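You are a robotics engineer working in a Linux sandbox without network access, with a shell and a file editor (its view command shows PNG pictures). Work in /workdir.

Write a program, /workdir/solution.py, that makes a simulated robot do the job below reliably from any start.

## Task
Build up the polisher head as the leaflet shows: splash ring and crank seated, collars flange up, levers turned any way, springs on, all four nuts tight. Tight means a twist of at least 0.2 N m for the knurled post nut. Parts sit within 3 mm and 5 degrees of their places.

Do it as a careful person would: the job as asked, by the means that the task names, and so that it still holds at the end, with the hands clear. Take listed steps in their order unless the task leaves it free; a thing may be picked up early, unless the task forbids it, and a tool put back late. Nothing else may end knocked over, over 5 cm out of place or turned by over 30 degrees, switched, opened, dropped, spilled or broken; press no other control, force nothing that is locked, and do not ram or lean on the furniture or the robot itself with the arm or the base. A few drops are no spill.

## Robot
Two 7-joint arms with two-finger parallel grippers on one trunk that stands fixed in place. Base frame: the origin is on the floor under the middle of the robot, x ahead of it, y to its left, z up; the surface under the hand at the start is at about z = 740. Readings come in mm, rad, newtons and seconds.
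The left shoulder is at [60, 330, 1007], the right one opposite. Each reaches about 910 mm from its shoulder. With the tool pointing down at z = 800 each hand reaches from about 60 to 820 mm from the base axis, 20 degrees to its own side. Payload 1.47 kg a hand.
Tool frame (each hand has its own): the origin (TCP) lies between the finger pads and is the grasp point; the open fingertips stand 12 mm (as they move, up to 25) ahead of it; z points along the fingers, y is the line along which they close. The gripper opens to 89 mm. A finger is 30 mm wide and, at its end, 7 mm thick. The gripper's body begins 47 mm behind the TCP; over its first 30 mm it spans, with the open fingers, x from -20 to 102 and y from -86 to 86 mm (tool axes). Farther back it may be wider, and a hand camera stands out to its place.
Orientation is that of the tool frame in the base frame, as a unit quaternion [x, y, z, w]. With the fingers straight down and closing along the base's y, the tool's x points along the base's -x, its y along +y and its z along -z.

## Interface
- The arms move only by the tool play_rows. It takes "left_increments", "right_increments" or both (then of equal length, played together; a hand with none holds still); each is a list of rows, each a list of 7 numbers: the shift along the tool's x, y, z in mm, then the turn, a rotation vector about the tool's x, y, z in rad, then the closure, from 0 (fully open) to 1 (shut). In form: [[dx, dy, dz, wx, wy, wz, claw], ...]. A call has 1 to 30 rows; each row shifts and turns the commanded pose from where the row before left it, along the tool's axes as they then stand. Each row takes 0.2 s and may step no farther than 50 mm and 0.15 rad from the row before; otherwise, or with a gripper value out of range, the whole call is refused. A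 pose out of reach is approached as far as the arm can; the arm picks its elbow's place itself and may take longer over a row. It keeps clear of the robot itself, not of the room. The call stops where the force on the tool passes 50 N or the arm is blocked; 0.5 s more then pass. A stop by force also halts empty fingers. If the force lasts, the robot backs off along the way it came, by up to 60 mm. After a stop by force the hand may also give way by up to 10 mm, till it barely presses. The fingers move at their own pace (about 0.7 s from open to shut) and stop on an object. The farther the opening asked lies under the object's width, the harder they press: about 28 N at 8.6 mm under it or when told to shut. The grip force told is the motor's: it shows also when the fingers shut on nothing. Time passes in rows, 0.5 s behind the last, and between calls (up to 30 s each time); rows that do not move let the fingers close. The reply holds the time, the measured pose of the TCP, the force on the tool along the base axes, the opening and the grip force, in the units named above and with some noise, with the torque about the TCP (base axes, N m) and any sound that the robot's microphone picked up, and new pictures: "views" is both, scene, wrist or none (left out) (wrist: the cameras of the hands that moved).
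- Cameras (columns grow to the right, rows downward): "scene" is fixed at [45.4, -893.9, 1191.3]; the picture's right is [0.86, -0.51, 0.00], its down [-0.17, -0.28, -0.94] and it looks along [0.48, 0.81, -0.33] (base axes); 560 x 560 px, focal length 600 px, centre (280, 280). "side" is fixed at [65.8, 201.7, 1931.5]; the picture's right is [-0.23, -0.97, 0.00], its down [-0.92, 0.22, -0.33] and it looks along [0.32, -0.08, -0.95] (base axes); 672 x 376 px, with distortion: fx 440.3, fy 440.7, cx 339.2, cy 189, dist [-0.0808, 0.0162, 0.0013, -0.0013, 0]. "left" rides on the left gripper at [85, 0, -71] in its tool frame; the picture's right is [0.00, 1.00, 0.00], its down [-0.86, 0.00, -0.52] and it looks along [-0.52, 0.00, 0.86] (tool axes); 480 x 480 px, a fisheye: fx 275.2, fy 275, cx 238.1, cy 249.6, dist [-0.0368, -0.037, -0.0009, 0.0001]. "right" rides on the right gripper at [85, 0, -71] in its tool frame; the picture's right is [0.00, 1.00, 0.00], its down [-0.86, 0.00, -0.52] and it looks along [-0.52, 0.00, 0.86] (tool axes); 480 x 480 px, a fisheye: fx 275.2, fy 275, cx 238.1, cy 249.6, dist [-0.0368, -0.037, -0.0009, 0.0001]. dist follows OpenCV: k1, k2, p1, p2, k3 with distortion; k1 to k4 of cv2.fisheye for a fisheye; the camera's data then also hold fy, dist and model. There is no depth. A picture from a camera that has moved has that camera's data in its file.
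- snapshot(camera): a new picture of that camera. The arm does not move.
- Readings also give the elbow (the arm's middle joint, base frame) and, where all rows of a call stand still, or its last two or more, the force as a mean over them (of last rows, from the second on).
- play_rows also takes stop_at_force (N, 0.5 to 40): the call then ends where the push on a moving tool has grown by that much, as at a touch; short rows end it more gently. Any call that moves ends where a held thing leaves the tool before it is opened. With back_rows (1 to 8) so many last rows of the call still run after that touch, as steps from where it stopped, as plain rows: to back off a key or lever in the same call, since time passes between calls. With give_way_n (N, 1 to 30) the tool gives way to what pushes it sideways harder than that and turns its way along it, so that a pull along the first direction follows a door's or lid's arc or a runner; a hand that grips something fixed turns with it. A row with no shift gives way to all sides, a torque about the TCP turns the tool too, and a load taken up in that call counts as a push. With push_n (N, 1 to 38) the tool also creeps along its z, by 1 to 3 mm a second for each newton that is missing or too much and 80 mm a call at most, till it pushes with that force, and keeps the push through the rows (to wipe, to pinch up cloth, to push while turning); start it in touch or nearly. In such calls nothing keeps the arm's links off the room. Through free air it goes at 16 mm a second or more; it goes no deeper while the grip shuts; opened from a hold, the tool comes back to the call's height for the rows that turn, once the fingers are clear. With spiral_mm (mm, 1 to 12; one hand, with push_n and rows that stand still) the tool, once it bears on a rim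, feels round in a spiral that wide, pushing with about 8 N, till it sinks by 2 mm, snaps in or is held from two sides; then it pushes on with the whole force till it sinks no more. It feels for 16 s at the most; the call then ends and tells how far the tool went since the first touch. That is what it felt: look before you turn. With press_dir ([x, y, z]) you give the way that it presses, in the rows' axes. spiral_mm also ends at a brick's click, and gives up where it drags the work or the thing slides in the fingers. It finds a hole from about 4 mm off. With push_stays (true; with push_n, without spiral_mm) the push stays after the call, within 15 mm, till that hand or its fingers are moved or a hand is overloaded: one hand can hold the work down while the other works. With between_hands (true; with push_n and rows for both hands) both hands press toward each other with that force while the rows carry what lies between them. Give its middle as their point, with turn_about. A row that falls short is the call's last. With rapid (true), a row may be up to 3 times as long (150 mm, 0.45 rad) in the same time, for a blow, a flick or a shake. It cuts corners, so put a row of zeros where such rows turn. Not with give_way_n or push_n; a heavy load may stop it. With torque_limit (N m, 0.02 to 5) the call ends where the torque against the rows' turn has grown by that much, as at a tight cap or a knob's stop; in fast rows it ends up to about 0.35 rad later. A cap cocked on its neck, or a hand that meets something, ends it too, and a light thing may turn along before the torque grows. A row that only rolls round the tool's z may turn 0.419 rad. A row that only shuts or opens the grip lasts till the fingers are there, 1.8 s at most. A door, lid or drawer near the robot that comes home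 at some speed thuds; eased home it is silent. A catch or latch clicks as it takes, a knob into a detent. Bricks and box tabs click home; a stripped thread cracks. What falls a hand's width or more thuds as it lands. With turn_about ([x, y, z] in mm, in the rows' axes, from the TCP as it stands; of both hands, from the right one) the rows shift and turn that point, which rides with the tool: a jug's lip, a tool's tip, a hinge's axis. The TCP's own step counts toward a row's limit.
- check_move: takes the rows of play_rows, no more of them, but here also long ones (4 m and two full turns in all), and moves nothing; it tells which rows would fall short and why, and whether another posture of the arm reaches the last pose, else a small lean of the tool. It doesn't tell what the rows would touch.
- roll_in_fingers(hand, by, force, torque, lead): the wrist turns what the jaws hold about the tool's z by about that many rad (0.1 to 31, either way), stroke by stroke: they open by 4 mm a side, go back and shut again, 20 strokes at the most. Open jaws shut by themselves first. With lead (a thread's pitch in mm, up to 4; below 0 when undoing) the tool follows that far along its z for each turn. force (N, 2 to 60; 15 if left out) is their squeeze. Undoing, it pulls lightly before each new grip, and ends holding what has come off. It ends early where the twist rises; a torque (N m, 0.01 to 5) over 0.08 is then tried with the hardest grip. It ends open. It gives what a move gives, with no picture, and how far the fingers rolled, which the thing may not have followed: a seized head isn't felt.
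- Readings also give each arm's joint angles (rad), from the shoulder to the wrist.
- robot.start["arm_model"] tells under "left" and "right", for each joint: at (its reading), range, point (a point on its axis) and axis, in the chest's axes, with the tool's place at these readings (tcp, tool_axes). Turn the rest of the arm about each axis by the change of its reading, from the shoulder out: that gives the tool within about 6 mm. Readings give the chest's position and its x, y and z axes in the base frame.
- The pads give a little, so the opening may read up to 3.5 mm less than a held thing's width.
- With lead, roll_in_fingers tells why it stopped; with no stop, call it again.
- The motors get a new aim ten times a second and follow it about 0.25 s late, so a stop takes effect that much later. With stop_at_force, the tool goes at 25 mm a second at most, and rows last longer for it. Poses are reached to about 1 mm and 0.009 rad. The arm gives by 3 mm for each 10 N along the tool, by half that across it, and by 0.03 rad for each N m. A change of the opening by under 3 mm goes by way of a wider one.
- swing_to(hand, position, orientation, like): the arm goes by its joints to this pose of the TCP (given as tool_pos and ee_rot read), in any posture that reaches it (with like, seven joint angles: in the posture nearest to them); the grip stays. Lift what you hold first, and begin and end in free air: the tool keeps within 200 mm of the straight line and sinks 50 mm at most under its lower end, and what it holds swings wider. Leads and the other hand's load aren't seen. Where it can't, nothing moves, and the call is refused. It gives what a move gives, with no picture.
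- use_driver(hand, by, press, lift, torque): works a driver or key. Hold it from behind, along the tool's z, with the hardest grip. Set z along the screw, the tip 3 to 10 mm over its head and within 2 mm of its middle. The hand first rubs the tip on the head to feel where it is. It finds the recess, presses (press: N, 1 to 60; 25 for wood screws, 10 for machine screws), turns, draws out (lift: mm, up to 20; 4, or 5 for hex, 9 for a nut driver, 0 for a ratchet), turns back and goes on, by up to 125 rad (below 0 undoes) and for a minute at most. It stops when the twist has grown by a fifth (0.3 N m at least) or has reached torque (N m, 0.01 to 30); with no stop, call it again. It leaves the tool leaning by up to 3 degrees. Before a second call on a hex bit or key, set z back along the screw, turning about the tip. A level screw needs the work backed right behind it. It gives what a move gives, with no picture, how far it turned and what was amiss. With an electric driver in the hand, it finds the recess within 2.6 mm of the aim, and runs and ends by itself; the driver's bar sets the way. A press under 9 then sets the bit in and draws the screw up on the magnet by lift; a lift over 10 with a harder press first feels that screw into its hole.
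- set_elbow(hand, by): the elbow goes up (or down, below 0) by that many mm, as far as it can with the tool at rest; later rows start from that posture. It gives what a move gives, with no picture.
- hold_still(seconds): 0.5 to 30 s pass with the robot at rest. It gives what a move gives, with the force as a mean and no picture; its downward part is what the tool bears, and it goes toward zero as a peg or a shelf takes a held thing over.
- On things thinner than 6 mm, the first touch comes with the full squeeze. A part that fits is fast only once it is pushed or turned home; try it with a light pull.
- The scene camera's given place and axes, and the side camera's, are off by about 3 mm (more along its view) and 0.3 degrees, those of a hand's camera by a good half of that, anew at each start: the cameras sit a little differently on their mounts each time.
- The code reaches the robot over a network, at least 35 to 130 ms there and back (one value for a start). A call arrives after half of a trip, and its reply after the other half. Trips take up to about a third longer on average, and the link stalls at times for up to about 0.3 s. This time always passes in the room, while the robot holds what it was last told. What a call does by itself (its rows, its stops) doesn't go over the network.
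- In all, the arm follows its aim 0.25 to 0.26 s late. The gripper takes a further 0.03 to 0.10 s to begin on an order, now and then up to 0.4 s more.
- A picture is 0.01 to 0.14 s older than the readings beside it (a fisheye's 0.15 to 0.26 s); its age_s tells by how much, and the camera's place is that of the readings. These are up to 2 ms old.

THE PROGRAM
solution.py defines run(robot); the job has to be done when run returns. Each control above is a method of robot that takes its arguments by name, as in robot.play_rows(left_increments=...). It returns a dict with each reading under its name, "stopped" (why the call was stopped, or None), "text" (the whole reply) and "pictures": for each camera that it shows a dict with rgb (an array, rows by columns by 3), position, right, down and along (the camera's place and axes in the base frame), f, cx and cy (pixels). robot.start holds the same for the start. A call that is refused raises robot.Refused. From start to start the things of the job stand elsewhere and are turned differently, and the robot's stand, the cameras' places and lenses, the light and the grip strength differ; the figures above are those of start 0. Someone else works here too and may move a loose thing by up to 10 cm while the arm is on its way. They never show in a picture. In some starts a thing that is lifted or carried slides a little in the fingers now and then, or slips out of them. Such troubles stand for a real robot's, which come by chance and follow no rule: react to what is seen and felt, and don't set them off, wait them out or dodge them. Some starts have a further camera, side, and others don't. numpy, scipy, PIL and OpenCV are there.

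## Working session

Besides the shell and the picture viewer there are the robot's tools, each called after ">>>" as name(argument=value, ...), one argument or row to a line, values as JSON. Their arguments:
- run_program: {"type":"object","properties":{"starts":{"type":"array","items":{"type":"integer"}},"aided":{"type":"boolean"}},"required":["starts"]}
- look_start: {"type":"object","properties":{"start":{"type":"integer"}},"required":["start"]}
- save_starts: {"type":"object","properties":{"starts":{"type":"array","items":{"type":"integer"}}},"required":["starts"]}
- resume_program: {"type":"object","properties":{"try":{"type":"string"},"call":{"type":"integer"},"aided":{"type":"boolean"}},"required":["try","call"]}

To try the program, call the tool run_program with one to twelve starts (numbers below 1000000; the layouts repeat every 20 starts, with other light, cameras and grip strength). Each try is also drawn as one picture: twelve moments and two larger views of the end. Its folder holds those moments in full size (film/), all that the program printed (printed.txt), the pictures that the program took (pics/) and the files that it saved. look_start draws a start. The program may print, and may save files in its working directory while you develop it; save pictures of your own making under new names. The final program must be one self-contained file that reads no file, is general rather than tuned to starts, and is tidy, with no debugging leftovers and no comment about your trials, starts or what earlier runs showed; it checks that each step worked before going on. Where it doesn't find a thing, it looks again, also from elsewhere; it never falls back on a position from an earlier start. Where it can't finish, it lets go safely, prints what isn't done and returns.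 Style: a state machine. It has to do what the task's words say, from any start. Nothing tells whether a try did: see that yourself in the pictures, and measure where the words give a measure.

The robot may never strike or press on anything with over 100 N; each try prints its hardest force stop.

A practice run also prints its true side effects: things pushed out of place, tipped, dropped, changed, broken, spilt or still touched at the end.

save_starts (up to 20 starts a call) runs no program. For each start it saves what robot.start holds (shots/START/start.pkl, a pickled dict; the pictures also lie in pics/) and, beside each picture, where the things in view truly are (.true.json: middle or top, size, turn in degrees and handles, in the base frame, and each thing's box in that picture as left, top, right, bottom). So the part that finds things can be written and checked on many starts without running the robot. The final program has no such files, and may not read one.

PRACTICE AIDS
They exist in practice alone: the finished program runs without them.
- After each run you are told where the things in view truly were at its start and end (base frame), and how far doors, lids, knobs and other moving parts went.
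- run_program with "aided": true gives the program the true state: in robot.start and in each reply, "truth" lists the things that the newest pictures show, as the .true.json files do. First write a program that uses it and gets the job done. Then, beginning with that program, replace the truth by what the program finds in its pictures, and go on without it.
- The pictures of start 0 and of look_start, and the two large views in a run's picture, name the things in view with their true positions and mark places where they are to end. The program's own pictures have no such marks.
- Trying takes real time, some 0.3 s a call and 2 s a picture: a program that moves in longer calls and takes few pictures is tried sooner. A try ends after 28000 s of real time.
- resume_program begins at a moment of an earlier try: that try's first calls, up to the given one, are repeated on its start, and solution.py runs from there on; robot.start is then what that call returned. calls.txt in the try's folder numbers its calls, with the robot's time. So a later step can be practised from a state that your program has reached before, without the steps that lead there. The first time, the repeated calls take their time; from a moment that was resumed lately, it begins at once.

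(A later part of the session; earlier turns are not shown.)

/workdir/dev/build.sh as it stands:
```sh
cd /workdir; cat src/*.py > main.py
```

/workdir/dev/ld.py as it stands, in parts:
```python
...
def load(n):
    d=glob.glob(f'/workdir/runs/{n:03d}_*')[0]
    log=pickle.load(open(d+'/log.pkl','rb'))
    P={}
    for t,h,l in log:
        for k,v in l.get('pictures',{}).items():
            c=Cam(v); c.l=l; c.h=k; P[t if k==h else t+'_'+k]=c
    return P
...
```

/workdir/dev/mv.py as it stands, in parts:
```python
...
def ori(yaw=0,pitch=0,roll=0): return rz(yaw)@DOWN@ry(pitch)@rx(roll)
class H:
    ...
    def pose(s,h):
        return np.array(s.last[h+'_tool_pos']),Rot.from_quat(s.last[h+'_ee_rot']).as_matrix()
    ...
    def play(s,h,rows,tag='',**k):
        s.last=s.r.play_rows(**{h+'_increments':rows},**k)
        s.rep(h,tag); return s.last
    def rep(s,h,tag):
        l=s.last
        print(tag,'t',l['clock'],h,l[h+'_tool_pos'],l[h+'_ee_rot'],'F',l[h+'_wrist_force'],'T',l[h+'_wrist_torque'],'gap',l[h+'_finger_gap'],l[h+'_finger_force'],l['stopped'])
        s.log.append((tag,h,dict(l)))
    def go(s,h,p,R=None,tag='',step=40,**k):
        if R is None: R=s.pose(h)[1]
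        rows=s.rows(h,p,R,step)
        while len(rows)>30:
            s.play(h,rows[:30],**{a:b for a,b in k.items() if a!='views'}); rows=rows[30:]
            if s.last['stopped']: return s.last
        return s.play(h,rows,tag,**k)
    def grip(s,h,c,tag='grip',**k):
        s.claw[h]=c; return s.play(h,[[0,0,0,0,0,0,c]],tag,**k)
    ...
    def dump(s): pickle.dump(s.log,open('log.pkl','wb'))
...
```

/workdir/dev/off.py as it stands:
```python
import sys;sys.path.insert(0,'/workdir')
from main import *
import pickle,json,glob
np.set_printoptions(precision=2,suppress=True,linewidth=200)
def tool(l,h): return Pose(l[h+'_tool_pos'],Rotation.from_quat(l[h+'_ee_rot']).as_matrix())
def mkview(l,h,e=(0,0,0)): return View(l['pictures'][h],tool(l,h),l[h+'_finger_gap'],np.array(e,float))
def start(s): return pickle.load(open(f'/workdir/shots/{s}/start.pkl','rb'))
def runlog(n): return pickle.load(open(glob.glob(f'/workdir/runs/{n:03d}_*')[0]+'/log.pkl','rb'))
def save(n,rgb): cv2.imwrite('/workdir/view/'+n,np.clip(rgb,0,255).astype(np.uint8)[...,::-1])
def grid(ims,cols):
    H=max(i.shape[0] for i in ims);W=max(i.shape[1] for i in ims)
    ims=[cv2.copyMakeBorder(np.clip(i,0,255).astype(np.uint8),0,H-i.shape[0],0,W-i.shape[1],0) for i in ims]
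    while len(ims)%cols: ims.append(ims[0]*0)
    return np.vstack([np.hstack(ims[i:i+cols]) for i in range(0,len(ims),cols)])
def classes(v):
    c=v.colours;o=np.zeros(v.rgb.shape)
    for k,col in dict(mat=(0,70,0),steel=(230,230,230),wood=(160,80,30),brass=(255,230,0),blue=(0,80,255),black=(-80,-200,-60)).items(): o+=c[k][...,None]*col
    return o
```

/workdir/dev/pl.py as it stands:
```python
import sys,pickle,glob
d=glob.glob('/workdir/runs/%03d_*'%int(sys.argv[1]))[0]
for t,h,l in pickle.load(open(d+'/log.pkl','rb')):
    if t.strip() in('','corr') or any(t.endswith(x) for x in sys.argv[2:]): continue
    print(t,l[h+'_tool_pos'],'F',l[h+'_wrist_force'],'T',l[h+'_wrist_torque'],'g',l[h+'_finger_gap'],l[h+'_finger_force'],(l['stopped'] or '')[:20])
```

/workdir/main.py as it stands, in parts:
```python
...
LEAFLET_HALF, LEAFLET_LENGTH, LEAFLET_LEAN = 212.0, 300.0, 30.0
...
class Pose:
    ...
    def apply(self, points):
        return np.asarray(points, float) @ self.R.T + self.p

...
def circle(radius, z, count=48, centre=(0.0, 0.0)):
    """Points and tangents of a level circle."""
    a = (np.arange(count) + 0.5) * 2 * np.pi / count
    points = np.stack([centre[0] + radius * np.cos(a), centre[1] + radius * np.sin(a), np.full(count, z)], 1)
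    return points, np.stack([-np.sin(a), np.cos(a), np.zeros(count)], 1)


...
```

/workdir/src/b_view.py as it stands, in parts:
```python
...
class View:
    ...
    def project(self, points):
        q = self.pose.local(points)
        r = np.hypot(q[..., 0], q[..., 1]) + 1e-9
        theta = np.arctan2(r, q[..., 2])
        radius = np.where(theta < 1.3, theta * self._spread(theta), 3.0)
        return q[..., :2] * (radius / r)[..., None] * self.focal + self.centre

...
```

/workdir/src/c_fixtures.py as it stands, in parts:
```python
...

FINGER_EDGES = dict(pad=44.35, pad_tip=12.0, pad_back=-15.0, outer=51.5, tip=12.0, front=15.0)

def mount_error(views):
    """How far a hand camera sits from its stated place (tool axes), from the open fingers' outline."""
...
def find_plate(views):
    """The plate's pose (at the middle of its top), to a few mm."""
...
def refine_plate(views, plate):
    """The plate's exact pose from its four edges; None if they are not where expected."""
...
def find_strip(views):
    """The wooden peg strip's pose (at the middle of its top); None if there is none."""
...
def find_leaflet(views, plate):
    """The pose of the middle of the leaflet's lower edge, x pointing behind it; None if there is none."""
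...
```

>>> run_program(
  starts=[10,13,18],
  aided=true,
)

```text
start 10: the program ran to its end; ended at 39 s after 12 calls; force stops 0; side effects: none; picture: runs/010_start10/film.png
truly, at the start (base frame, mm): splash ring middle [496.0, 218.0, 748.0], turned -101.0 degrees; orbit crank middle [303.0, 302.0, 753.0], turned -98.0 degrees; post collar middle [262.0, 112.0, 755.0], turned -45.0 degrees; loose clamp lever middle [566.0, -456.0, 751.0], turned -27.0 degrees; pressure spring middle [587.0, -85.0, 749.0], turned -142.0 degrees; post collar middle [268.0, -32.0, 755.0], turned -114.0 degrees; loose clamp lever middle [410.0, -276.0, 754.0], turned -126.0 degrees; pressure spring middle [581.0, -300.0, 749.0], turned 115.0 degrees; post collar middle [251.0, 212.0, 755.0], turned 74.0 degrees; loose clamp lever middle [500.0, -190.0, 760.0], turned -173.0 degrees; pressure spring middle [513.0, -302.0, 749.0], turned 15.0 degrees; post collar middle [605.0, 420.0, 755.0], turned 129.0 degrees; loose clamp lever middle [258.0, -486.0, 751.0], turned -91.0 degrees; pressure spring middle [371.0, -477.0, 749.0], turned -101.0 degrees; knurled post nut middle [430.0, -383.0, 748.0], turned -14.0 degrees; knurled post nut middle [309.0, -239.0, 748.0], turned 56.0 degrees
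truly, at the end (base frame, mm): splash ring middle [496.0, 218.0, 748.0], turned -101.0 degrees; orbit crank middle [303.0, 302.0, 753.0], turned -98.0 degrees; post collar middle [262.0, 112.0, 755.0], turned -45.0 degrees; loose clamp lever middle [566.0, -456.0, 751.0], turned -27.0 degrees; pressure spring middle [587.0, -85.0, 749.0], turned -142.0 degrees; post collar middle [268.0, -32.0, 755.0], turned -114.0 degrees; loose clamp lever middle [410.0, -276.0, 754.0], turned -126.0 degrees; pressure spring middle [581.0, -300.0, 749.0], turned 115.0 degrees; post collar middle [251.0, 212.0, 755.0], turned 74.0 degrees; loose clamp lever middle [500.0, -190.0, 760.0], turned -173.0 degrees; pressure spring middle [513.0, -302.0, 749.0], turned 15.0 degrees; post collar middle [605.0, 420.0, 755.0], turned 129.0 degrees; loose clamp lever middle [258.0, -486.0, 751.0], turned -91.0 degrees; pressure spring middle [371.0, -477.0, 749.0], turned -101.0 degrees; knurled post nut middle [430.0, -383.0, 748.0], turned -14.0 degrees; knurled post nut middle [309.0, -239.0, 748.0], turned 56.0 degrees
real 64.20152592658997 sim 38.6 14:48:02

start 13: the program ran to its end; ended at 39 s after 12 calls; force stops 0; side effects: none; picture: runs/010_start13/film.png
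truly, at the start (base frame, mm): splash ring middle [503.0, 364.0, 748.0], turned -4.0 degrees; orbit crank middle [361.0, 564.0, 753.0], turned -118.0 degrees; post collar middle [256.0, 37.0, 755.0], turned -142.0 degrees; loose clamp lever middle [250.0, -127.0, 751.0], turned 71.0 degrees; pressure spring middle [648.0, -159.0, 749.0], turned -168.0 degrees; post collar middle [366.0, 384.0, 755.0], turned -45.0 degrees; loose clamp lever middle [283.0, -267.0, 751.0], turned -111.0 degrees; pressure spring middle [269.0, 109.0, 749.0], turned 16.0 degrees; post collar middle [303.0, 398.0, 755.0], turned 144.0 degrees; loose clamp lever middle [521.0, -127.0, 754.0], turned 76.0 degrees; pressure spring middle [409.0, -333.0, 749.0], turned -89.0 degrees; post collar middle [268.0, 213.0, 755.0], turned 44.0 degrees; loose clamp lever middle [465.0, -256.0, 763.0], turned 1.0 degrees; pressure spring middle [383.0, -33.0, 749.0], turned -59.0 degrees; knurled post nut middle [316.0, -88.0, 748.0], turned 55.0 degrees; knurled post nut middle [389.0, -157.0, 748.0], turned -3.0 degrees
truly, at the end (base frame, mm): splash ring middle [503.0, 364.0, 748.0], turned -4.0 degrees; orbit crank middle [361.0, 564.0, 753.0], turned -118.0 degrees; post collar middle [256.0, 37.0, 755.0], turned -142.0 degrees; loose clamp lever middle [250.0, -127.0, 751.0], turned 71.0 degrees; pressure spring middle [648.0, -159.0, 749.0], turned -168.0 degrees; post collar middle [366.0, 384.0, 755.0], turned -45.0 degrees; loose clamp lever middle [283.0, -267.0, 751.0], turned -111.0 degrees; pressure spring middle [269.0, 109.0, 749.0], turned 16.0 degrees; post collar middle [303.0, 398.0, 755.0], turned 144.0 degrees; loose clamp lever middle [521.0, -127.0, 754.0], turned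 76.0 degrees; pressure spring middle [409.0, -333.0, 749.0], turned -89.0 degrees; post collar middle [268.0, 213.0, 755.0], turned 44.0 degrees; loose clamp lever middle [465.0, -256.0, 763.0], turned 1.0 degrees; pressure spring middle [383.0, -33.0, 749.0], turned -59.0 degrees; knurled post nut middle [316.0, -88.0, 748.0], turned 55.0 degrees; knurled post nut middle [389.0, -157.0, 748.0], turned -3.0 degrees
real 62.813486099243164 sim 39.5 14:48:02

start 18: the program ran to its end; ended at 39 s after 12 calls; force stops 0; side effects: none; picture: runs/010_start18/film.png
truly, at the start (base frame, mm): splash ring middle [558.0, 311.0, 748.0], turned 0.0 degrees; orbit crank middle [618.0, 472.0, 753.0], turned -154.0 degrees; post collar middle [245.0, 454.0, 755.0], turned 44.0 degrees; loose clamp lever middle [247.0, 36.0, 751.0], turned 69.0 degrees; pressure spring middle [506.0, -467.0, 749.0], turned 32.0 degrees; post collar middle [252.0, 167.0, 755.0], turned 45.0 degrees; loose clamp lever middle [494.0, -232.0, 764.0], turned -2.0 degrees; pressure spring middle [280.0, -390.0, 749.0], turned 80.0 degrees; post collar middle [412.0, 284.0, 755.0], turned 172.0 degrees; loose clamp lever middle [493.0, -301.0, 764.0], turned 2.0 degrees; pressure spring middle [580.0, -413.0, 749.0], turned 101.0 degrees; post collar middle [337.0, 386.0, 755.0], turned -37.0 degrees; loose clamp lever middle [374.0, -256.0, 751.0], turned 99.0 degrees; pressure spring middle [571.0, -170.0, 749.0], turned -111.0 degrees; knurled post nut middle [361.0, -138.0, 748.0], turned 29.0 degrees; knurled post nut middle [242.0, -238.0, 748.0], turned -119.0 degrees
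truly, at the end (base frame, mm): splash ring middle [558.0, 311.0, 748.0], turned 0.0 degrees; orbit crank middle [618.0, 472.0, 753.0], turned -154.0 degrees; post collar middle [245.0, 454.0, 755.0], turned 44.0 degrees; loose clamp lever middle [247.0, 36.0, 751.0], turned 69.0 degrees; pressure spring middle [506.0, -467.0, 749.0], turned 32.0 degrees; post collar middle [252.0, 167.0, 755.0], turned 45.0 degrees; loose clamp lever middle [494.0, -232.0, 764.0], turned -2.0 degrees; pressure spring middle [280.0, -390.0, 749.0], turned 80.0 degrees; post collar middle [412.0, 284.0, 755.0], turned 172.0 degrees; loose clamp lever middle [493.0, -301.0, 764.0], turned 2.0 degrees; pressure spring middle [580.0, -413.0, 749.0], turned 101.0 degrees; post collar middle [337.0, 386.0, 755.0], turned -37.0 degrees; loose clamp lever middle [374.0, -256.0, 751.0], turned 99.0 degrees; pressure spring middle [571.0, -170.0, 749.0], turned -111.0 degrees; knurled post nut middle [361.0, -138.0, 748.0], turned 29.0 degrees; knurled post nut middle [242.0, -238.0, 748.0], turned -119.0 degrees
real 64.42421698570251 sim 39.0 14:48:01
```

```bash
cd /workdir
cat >> dev/off.py <<'E'
def rlog(n,s): return pickle.load(open(f'/workdir/runs/{n:03d}_start{s}/log.pkl','rb'))
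E
cat > dev/t7.py <<'E'
from off import *
L=rlog(10,10)
ims=[]
for t,h,l in L:
    if t in('s0','s1','s2'):
        for k in ('left','right'): ims.append(l['pictures'][k]['rgb'])
save('a.png',grid(ims[0::2]+ims[1::2],3))
E
cd dev; python t7.py
```

```text
(no output)
```

View /workdir/view/a.png

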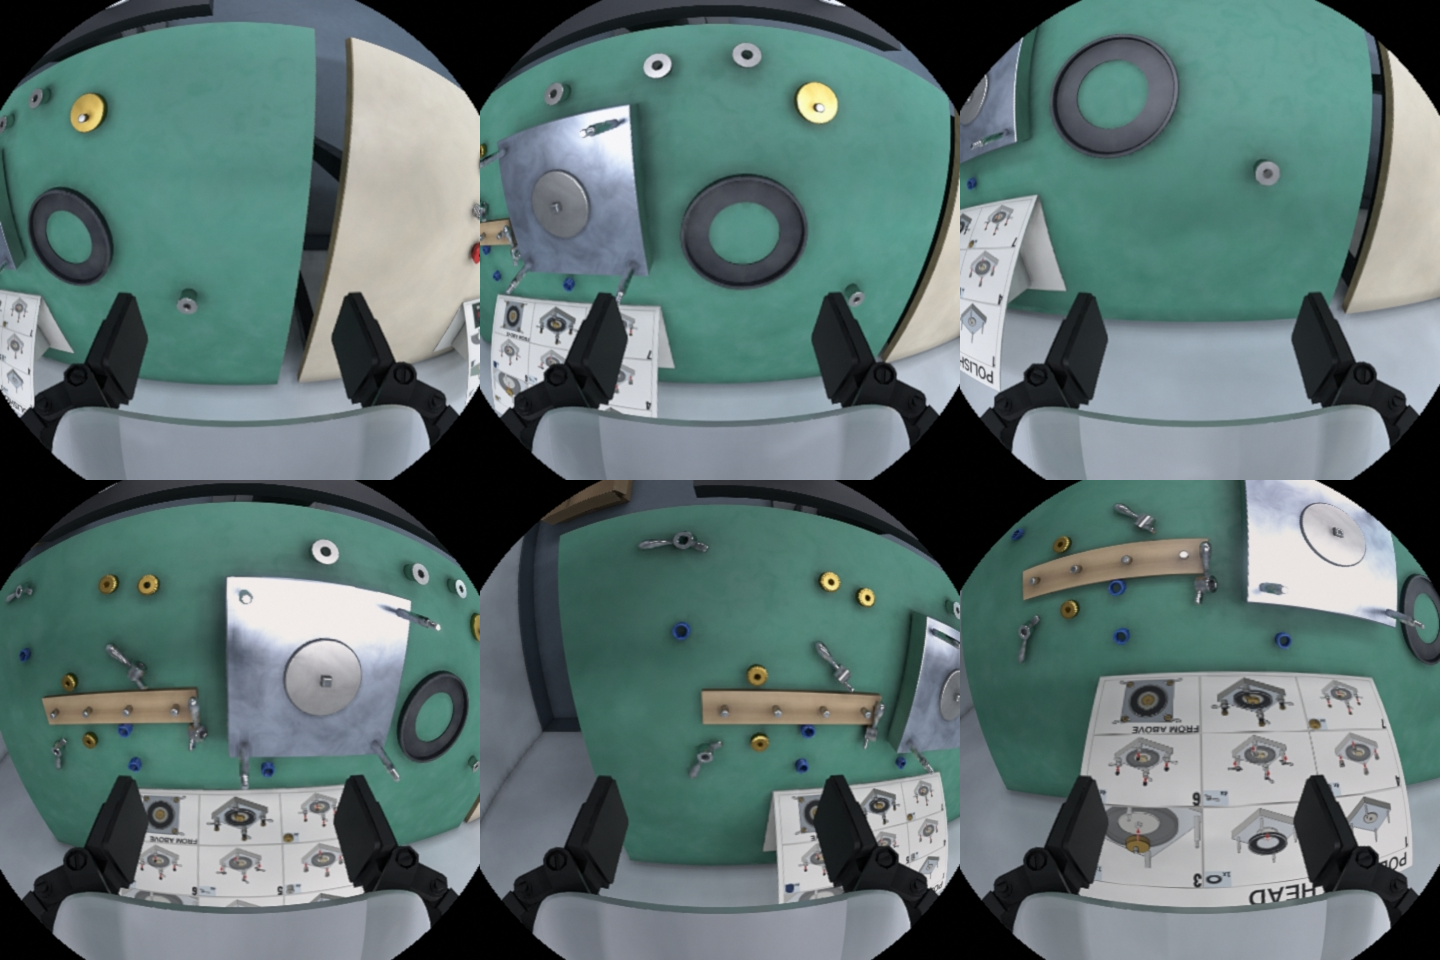

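```bash
cd /workdir; cat > dev/t7.py <<'E'
from off import *
ims=[]
for s in (10,13,18):
  L=rlog(10,s)
  lv={}
  for t,h,l in L:
    for th in l.get('truth',[]):
        if 'lever' in th['name']: lv[tuple(th['centre'])]=th
  cs=sorted(lv,key=lambda c:c[1])
  for t,h,l in L:
    if t.startswith('lever'):
        c=cs[int(t[5])]; v=mkview(l,h); uv=v.project(np.array(c)).astype(int)
        im=cv2.getRectSubPix(v.rgb,(110,110),tuple(map(float,uv)))
        im=cv2.resize(im,None,fx=2.4,fy=2.4,interpolation=cv2.INTER_CUBIC)
        cv2.putText(im,f"{s} {t[5:]} t{lv[c]['tilt']}",(3,15),0,0.5,(255,255,0),1); ims.append(im)
save('a.png',grid(ims,6))
E
cd dev; python t7.py
```

```text
(no output)
```

View /workdir/view/a.png

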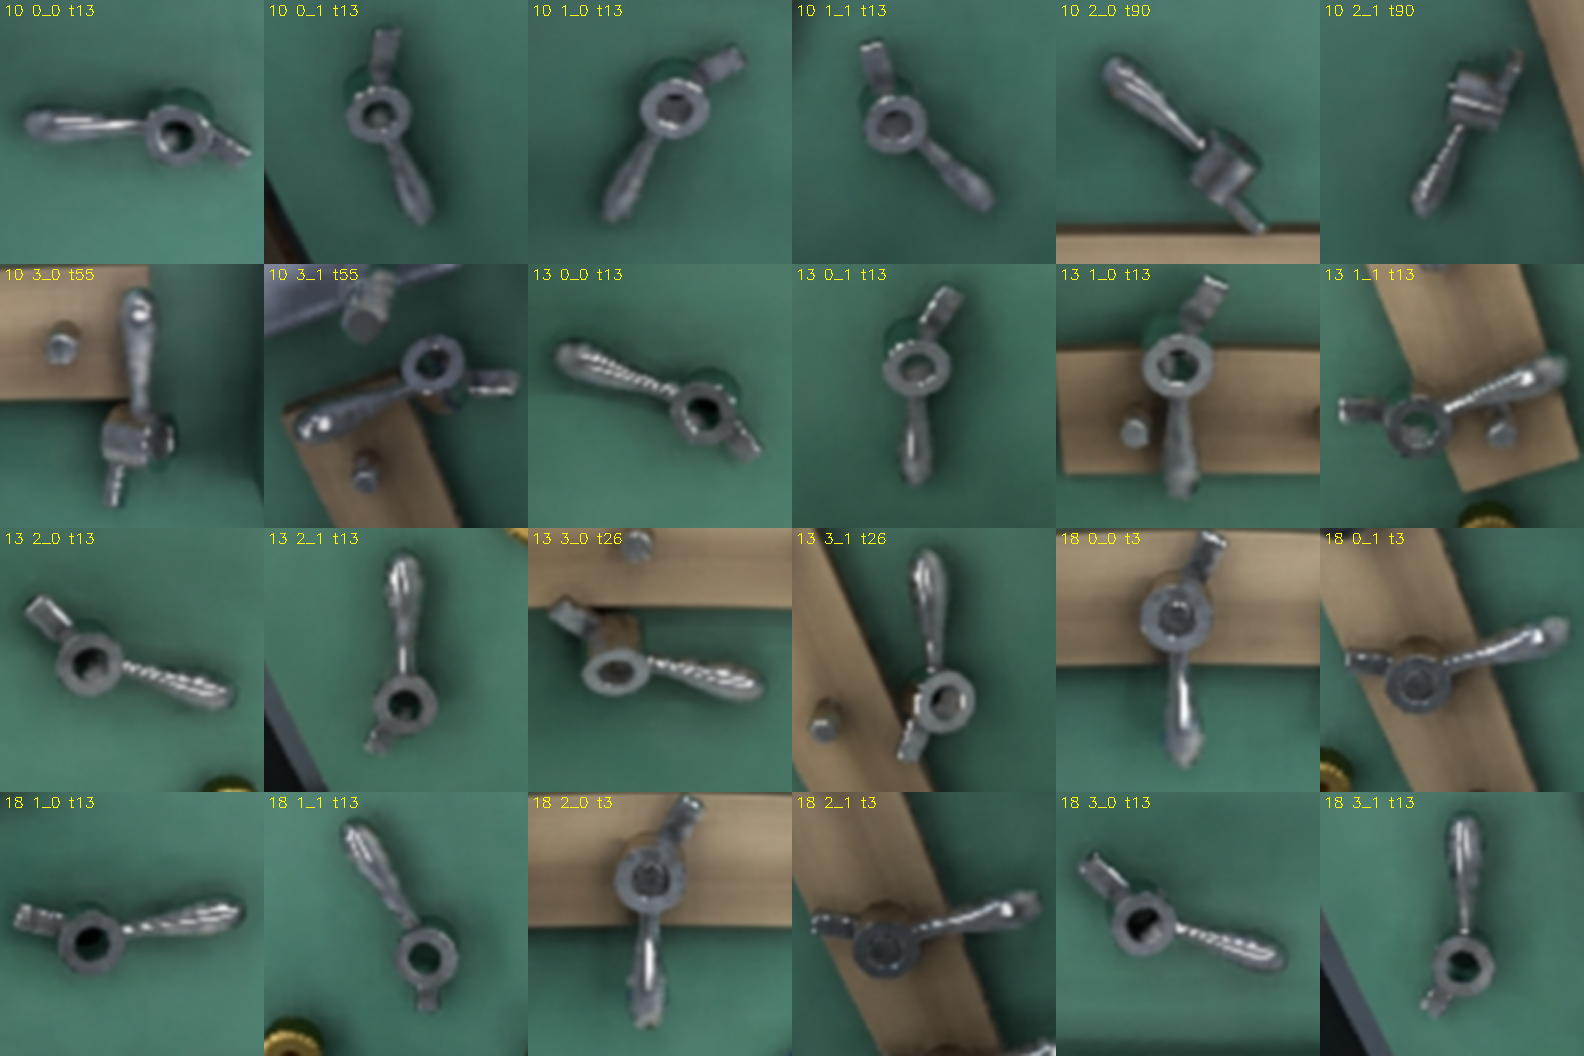

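```bash
cd /workdir; cat > dev/t7.py <<'E'
from off import *
ims=[]
L={t:(h,l) for t,h,l in runlog(7) if l.get('pictures')}
for k in ('lifted','above','after'):
  for n in ('crank','collar','lever','spring','nut'):
    if f'{n} {k}' not in L: continue
    h,l=L[f'{n} {k}']; im=l['pictures'][h]['rgb'][170:400,120:360]
    ims.append(cv2.resize(im,None,fx=1.3,fy=1.3,interpolation=cv2.INTER_CUBIC))
save('a.png',grid(ims,5))
E
cd dev; python t7.py
```

```text
(no output)
```

View /workdir/view/a.png

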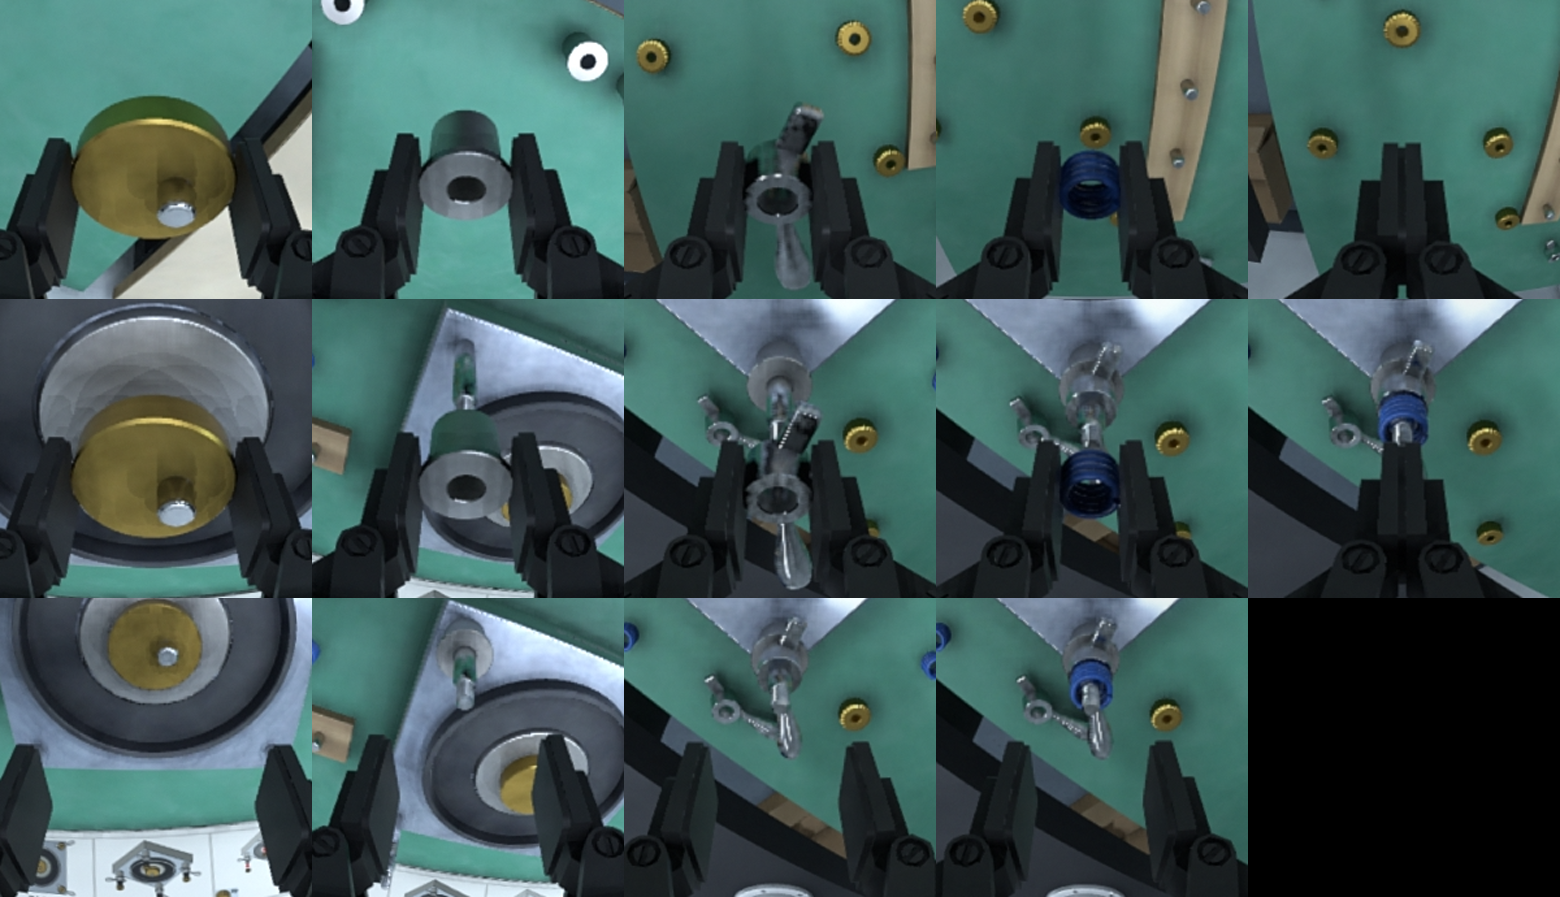

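```bash
cd /workdir; python - <<'E'
import re
s=open('src/c_fixtures.py').read()
s=s.replace("FINGER_EDGES = dict(pad=44.35, pad_tip=12.0, pad_back=-15.0, outer=51.5, tip=12.0, front=15.0)","FINGER_EDGES = dict(pad=44.35, pad_tip=10.8, pad_back=-14.6, outer=51.8, tip=10.5, front=15.0)")
open('src/c_fixtures.py','w').write(s)
E
sh dev/build.sh; cat > dev/t7.py <<'E'
from off import *
import time
E=[]
for s in range(20):
    l=start(s)
    for h in ('left','right'):
        e,sh=mount_error([mkview(l,h)]); E.append(np.r_[e,sh])
E=np.array(E); print(E[:2],E.mean(0),E.std(0),E[:,3].min())
ims=[]
for s in (10,13,18):
    L=rlog(10,s)
    e={}
    for h in ('left','right'):
        vs=[mkview(l,h) for t,k,l in L if k=='both']
        e[h],sh=mount_error(vs); print(s,h,e[h],sh,[mount_error([v])[0] for v in vs])
    V={(t,h):mkview(l,h,e[h]) for t,k,l in L if k=='both' for h in('left','right')}
    vs=list(V.values())
    t=time.time();p=find_plate(vs);p2=refine_plate(vs,p);st=find_strip(vs);lf=find_leaflet(vs,p)
    print(p.p,p.yaw,p2.p,p2.yaw,st.p,st.yaw,lf.p,lf.yaw,time.time()-t)
    for k in (('s2','left'),('start','right'),('s2','right')):
        v=V[k];im=v.rgb.copy()
        a=np.radians(LEAFLET_LEAN);x,z=300*np.sin(a),300*np.cos(a)
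        def line(P,Q):
            for u in v.project(np.linspace(P,Q,40)): cv2.circle(im,tuple(int(round(c)) for c in u),0,(255,0,0),1)
        for y in(-212,212):
            line(*lf.apply([[0,y,0],[x,y,z]]));line(*lf.apply([[2*x,y,0],[x,y,z]]))
        line(*lf.apply([[x,-212,z],[x,212,z]]));line(*lf.apply([[0,-212,0],[0,212,0]]))
        C=st.apply([[25,135,0],[-25,135,0],[-25,-135,0],[25,-135,0]])
        for i in range(4): line(C[i],C[i-1])
        ims.append(im)
save('a.png',grid(ims,3))
E
cd dev; python t7.py
```

```text
[[-1.26  0.06 -1.91  1.  ]
 [ 1.29 -0.04  1.08  1.  ]] [-0.94 -0.05 -0.33  0.98] [1.41 0.91 1.65 0.02] 0.90625
10 left [ 1.18 -0.27 -2.06] 0.9854166666666667 [array([ 1.12, -0.06, -2.12]), array([ 1.33, -0.34, -2.03]), array([ 1.08, -0.07, -2.25]), array([ 0.93, -0.54, -2.08]), array([ 1.29, -0.37, -1.84])]
10 right [ 1.22 -1.5   0.05] 0.9729166666666667 [array([ 1.24, -1.64,  0.17]), array([ 1.42, -1.32,  0.17]), array([ 1.25, -1.31, -0.07]), array([ 1.03, -1.76, -0.08]), array([ 1.13, -1.49,  0.06])]
[421. -32. 786.] 1.0 [421.72 -30.81 786.  ] 0.043114271468012104 [ 477.72 -319.64  752.  ] 0.5180928177809478 [ 634. -128.  740.] 1.0 11.719268560409546
13 left [0.01 2.21 1.34] 0.9770833333333333 [array([-0.  ,  2.31,  1.45]), array([-0.01,  2.08,  1.27]), array([0.12, 2.21, 1.41]), array([-0.05,  2.5 ,  1.31]), array([-0.19,  1.99,  1.38])]
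13 right [-0.8  -0.67  1.72] 0.9958333333333333 [array([-0.81, -0.64,  1.8 ]), array([-0.75, -0.87,  1.93]), array([-0.71, -0.53,  1.39]), array([-0.77, -0.76,  1.75]), array([-0.96, -0.58,  1.69])]
[421. 121. 786.] -1.0 [421.58 119.48 786.  ] -0.0013556314518632104 [ 476.03 -170.25  752.  ] 0.22558305470935058 [637. 208. 740.] 2.0 11.690983533859253
18 left [-1.1  -1.42 -1.57] 0.9541666666666667 [array([-1.26, -1.3 , -1.51]), array([-1.09, -1.36, -1.62]), array([-1.19, -1.43, -1.53]), array([-1.01, -1.41, -1.68]), array([-1.04, -1.62, -1.49])]
18 right [-2.01  0.01  0.22] 0.9875 [array([-1.93, -0.02,  0.09]), array([-1.84,  0.11,  0.21]), array([-1.98,  0.15,  0.32]), array([-2.14, -0.12,  0.19]), array([-2.2 , -0.06,  0.32])]
[421.  19. 786.] -1.0 [421.42  19.37 786.  ] -0.022761695642158773 [ 475.93 -271.02  752.  ] 0.044979954641933 [622. -95. 740.] 0.0 12.263022184371948
```

View /workdir/view/a.png

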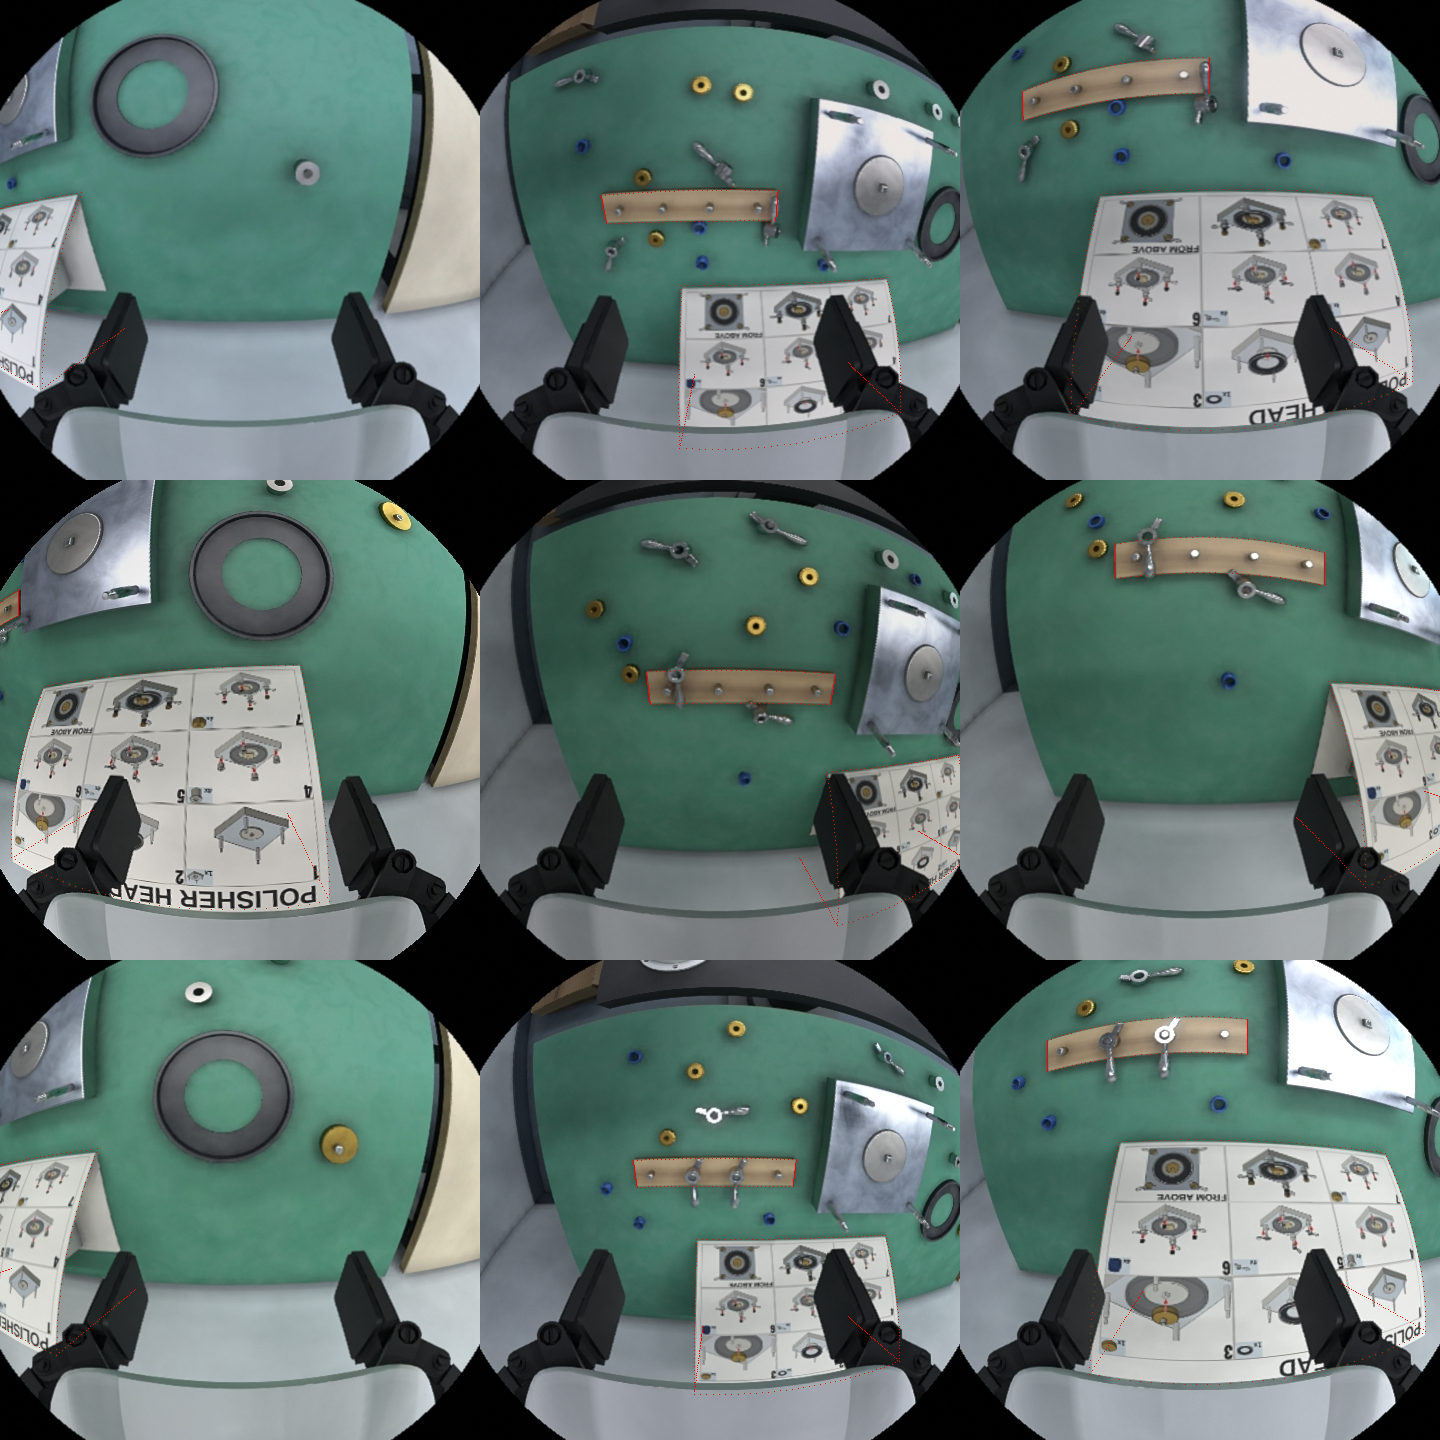

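```bash
cd /workdir; tail -12 runs/009_start0/calls.txt | cut -c1-220; python dev/pl.py 9 | tail -14 | cut -c1-260
```

```text
133 187.9 s play_rows
134 189.1 s play_rows
135 197.0 s play_rows
136 198.1 s play_rows
137 200.5 s play_rows
138 201.7 s play_rows
139 260.6 s roll_in_fingers
140 260.7 s snapshot
141 319.9 s roll_in_fingers
142 320.0 s snapshot
143 320.9 s play_rows
144 322.1 s play_rows
nut lifted [366.3, -126.5, 929.8] F [-0.3, -1.0, -0.6] T [-0.03, 0.02, 0.0] g 26.2 27.8 
nut above [377.3, -23.4, 901.1] F [0.1, -0.4, -1.0] T [0.0, 0.03, -0.04] g 26.2 28.8 
nut insert [377.5, -23.1, 889.1] F [0.4, 1.0, -0.7] T [0.05, 0.01, 0.02] g 26.2 28.1 
nut insert [377.5, -22.7, 888.2] F [-0.5, 0.1, 0.8] T [-0.04, 0.06, 0.0] g 26.2 27.1 stopped in row 4 (ri
nut seated [377.5, -22.7, 888.3] F [0.7, 3.2, -0.2] T [0.03, 0.09, 0.0] g 26.2 28.0 
spiral [377.4, -23.0, 887.7] F [0.1, 0.9, 1.0] T [0.02, -0.03, -0.02] g 26.2 27.4 stopped in row 2 (ri
st [377.4, -23.0, 887.7] F [0.3, -0.6, -0.7] T [0.03, 0.0, -0.04] g 26.2 28.0 
turn [378.5, -25.4, 887.0] F [0.3, -5.2, 5.6] T [-0.06, -0.13, 0.01] g 26.2 28.0 
st2 [378.5, -25.4, 886.9] F [0.1, -4.3, 4.5] T [-0.13, -0.05, 0.07] g 26.2 27.6 
roll [377.4, -23.7, 883.1] F [-0.3, 0.1, 0.0] T [0.01, 0.01, -0.01] g 40.3 0.1 
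roll0 [377.4, -23.7, 883.1] F [-0.3, 0.1, 0.0] T [0.01, 0.01, -0.01] g 40.3 0.1 
roll [377.7, -24.4, 880.4] F [0.1, 0.0, 0.1] T [-0.01, 0.01, 0.01] g 40.3 0.1 
roll1 [377.7, -24.4, 880.4] F [0.1, 0.0, 0.1] T [-0.01, 0.01, 0.01] g 40.3 0.1 
end [382.3, -24.3, 951.7] F [0.8, -0.5, -0.5] T [-0.03, 0.04, 0.05] g 49.5 0.0 
```

```bash
cd /workdir; cat > solution.py <<'E'
import sys,time; sys.path.insert(0,'/workdir/dev')
from mv import *
def run(robot):
    s=H(robot); h='right'; s.claw[h]=1
    def j7(): return s.last[h+'_joint angles'][6]
    def roll(a,c,lead=0):
        n=int(np.ceil(abs(a)/0.41)); return [[0,0,lead*a/n/2/np.pi,0,0,a/n,c]]*n
    total=0
    for i in range(12):
        s.grip(h,0.58,'open')
        s.play(h,roll(-2.6-j7(),0.58)+[[0,0,0,0,0,0,0.58]],'back')
        s.claw[h]=0.58
        p,R=s.pose(h)
        s.go(h,[377.6,-23.9,887.0-total*1.25/2/np.pi],ori(np.degrees(np.arctan2(-R[1,0],-R[0,0]))),'centre')
        s.grip(h,1,'shut')
        a=j7(); t=time.time()
        s.play(h,roll(2.6-a,1,1.25),'stroke',torque_limit=0.3)
        total+=j7()-a
        print('total',total,s.last[h+'_joint angles'],time.time()-t)
        if s.last['stopped']: break
    print(s.last['text'])
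    s.play(h,[[0,0,0,0,0,0,1]]*3,'st',views='wrist')
    for k in range(3):
        s.play(h,[[0,0,0,0,0,0.03,1]]*3+[[0,0,0,0,0,0,1]]*3,'more')
    s.grip(h,0.58,'open')
    s.last=robot.roll_in_fingers(hand=h,by=2,force=25,torque=0.35,lead=1.25); s.rep(h,'rif'); print(s.last['text'])
    p,R=s.pose(h); s.go(h,p+[0,0,40],R,'up',views='wrist')
    s.dump()
E
```

```text
(no output)
```

>>> resume_program(
  try="009_start0",
  call=138,
)

```text
start 0: the program ran to its end; ended at 292 s after 42 calls; force stops 0; side effects: none; picture: runs/011_start0/film.png
truly, at the start (base frame, mm): splash ring middle [459.0, 384.0, 748.0], turned 77.0 degrees; orbit crank middle [526.0, 575.0, 753.0], turned 32.0 degrees; post collar middle [287.0, 389.0, 755.0], turned -12.0 degrees; loose clamp lever middle [699.0, -215.0, 751.0], turned 150.0 degrees; pressure spring middle [324.0, 149.0, 749.0], turned 165.0 degrees; post collar middle [305.0, 206.0, 755.0], turned -178.0 degrees; loose clamp lever middle [304.0, -58.0, 751.0], turned -82.0 degrees; pressure spring middle [287.0, 58.0, 749.0], turned -119.0 degrees; post collar middle [299.0, 453.0, 755.0], turned 6.0 degrees; loose clamp lever middle [394.0, -275.0, 751.0], turned -95.0 degrees; pressure spring middle [623.0, -148.0, 749.0], turned 5.0 degrees; post collar middle [297.0, 295.0, 755.0], turned -155.0 degrees; loose clamp lever middle [584.0, -432.0, 751.0], turned -35.0 degrees; pressure spring middle [446.0, -139.0, 749.0], turned 173.0 degrees; knurled post nut middle [366.0, -127.0, 748.0], turned 147.0 degrees; knurled post nut middle [484.0, -344.0, 748.0], turned -100.0 degrees
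truly, at the end (base frame, mm): splash ring middle [473.0, 69.0, 794.0], turned 76.0 degrees; orbit crank middle [472.0, 70.0, 805.0], turned -1.0 degrees; post collar middle [287.0, 389.0, 755.0], turned -12.0 degrees; loose clamp lever middle [699.0, -215.0, 751.0], turned 150.0 degrees; pressure spring middle [324.0, 149.0, 749.0], turned 165.0 degrees; post collar middle [305.0, 206.0, 755.0], turned -178.0 degrees; loose clamp lever middle [304.0, -58.0, 751.0], turned -82.0 degrees; pressure spring middle [287.0, 58.0, 749.0], turned -119.0 degrees; post collar middle [299.0, 453.0, 755.0], turned 6.0 degrees; loose clamp lever middle [371.0, -39.0, 828.0], turned -128.0 degrees; pressure spring middle [623.0, -148.0, 749.0], turned 5.0 degrees; post collar middle [378.0, -24.0, 801.0], turned -160.0 degrees; loose clamp lever middle [584.0, -432.0, 751.0], turned -35.0 degrees; pressure spring middle [378.0, -24.0, 844.0], turned 127.0 degrees; knurled post nut middle [378.0, -24.0, 861.0], turned -102.0 degrees; knurled post nut middle [484.0, -344.0, 748.0], turned -100.0 degrees
595, 1.403, -1.234]
left_elbow: [-10.6, 503.3, 1236.3]
right_tool_pos: [377.4, -24.0, 880.2]
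right_ee_rot: [0.973, -0.231, 0.002, -0.002]
right_wrist_force: [-1.0, -0.3, -0.1]
right_wrist_torque: [0.0, 0.01, -0.06]
right_finger_gap: 26.0
right_finger_force: 28.3
right_joint angles: [0.396, 0.019, 0.372, 2.288, -0.01, 0.831, 1.241]
right_elbow: [103.1, -293.1, 1299.4]
right joints allow a turn about the tool's z of: [1.745, -4.189]
chest position: [-0.2, 0.0, 1007.0]
chest axes: [[1.0, 0.0, 0.0001], [0.0, 1.0, 0.0], [-0.0001, 0.0, 1.0]]
stopped in row 11 (right hand): the torque grew by the amount asked; the commanded pose is now the measured one
st t 272.2 right [377.5, -23.9, 880.2] [0.973, -0.23, 0.001, -0.001] F [-2.4, -0.4, 2.4] T [-0.07, 0.0, 0.01] gap 26.0 27.8 None
more t 274.0 right [377.6, -23.9, 880.2] [0.963, -0.27, 0.001, -0.001] F [-0.9, -1.5, 2.7] T [-0.12, 0.04, 0.23] gap 26.6 27.2 None
more t 275.7 right [377.9, -24.1, 880.1] [0.949, -0.315, 0.001, 0.0] F [-0.7, 2.9, -0.7] T [0.06, 0.04, 0.17] gap 27.0 27.6 None
more t 277.5 right [378.3, -24.5, 880.1] [0.935, -0.355, 0.001, 0.0] F [0.7, 1.2, 0.3] T [-0.1, 0.09, 0.18] gap 27.0 27.6 None
open t 278.4 right [378.3, -24.5, 880.1] [0.933, -0.36, 0.001, 0.0] F [0.3, 0.4, 0.2] T [0.01, -0.03, 0.02] gap 37.1 0.1 None
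rif t 290.7 right [378.4, -24.9, 880.0] [0.87, -0.493, 0.001, 0.001] F [0.7, 0.3, 0.0] T [-0.04, -0.06, 0.01] gap 40.2 0.1 the twist at the wrist rose to the torque asked for
clock: 290.7
left_tool_pos: [401.2, 402.2, 996.4]
left_ee_rot: [-0.705, 0.71, -0.002, -0.001]
left_wrist_force: [0.6, 0.5, 0.1]
left_mean force: [-0.03, -0.16, -0.17]
left_wrist_torque: [-0.01, 0.03, 0.05]
left_finger_gap: 49.9
left_finger_force: 0.0
left_joint angles: [0.956, -0.792, -0.899, 2.332, -0.595, 1.403, -1.234]
left_elbow: [-10.6, 503.3, 1236.3]
right_tool_pos: [378.4, -24.9, 880.0]
right_ee_rot: [0.87, -0.493, 0.001, 0.001]
right_wrist_force: [0.7, 0.3, 0.0]
right_mean force: [0.14, -0.17, 0.04]
right_wrist_torque: [-0.04, -0.06, 0.01]
right_finger_gap: 40.2
right_finger_force: 0.1
right_joint angles: [0.403, 0.024, 0.363, 2.281, -0.014, 0.838, 1.806]
right_elbow: [105.8, -293.3, 1300.8]
chest position: [-0.1, 0.0, 1007.0]
chest axes: [[1.0, 0.0, 0.0], [0.0, 1.0, 0.0], [0.0, 0.0, 1.0]]
fingers rolled: 0.017
strokes: 2
stopped: the twist at the wrist rose to the torque asked for
up t 291.9 right [377.5, -25.1, 921.0] [0.87, -0.494, 0.001, 0.0] F [0.2, -0.4, 0.3] T [-0.02, 0.0, -0.01] gap 37.4 0.0 None
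```

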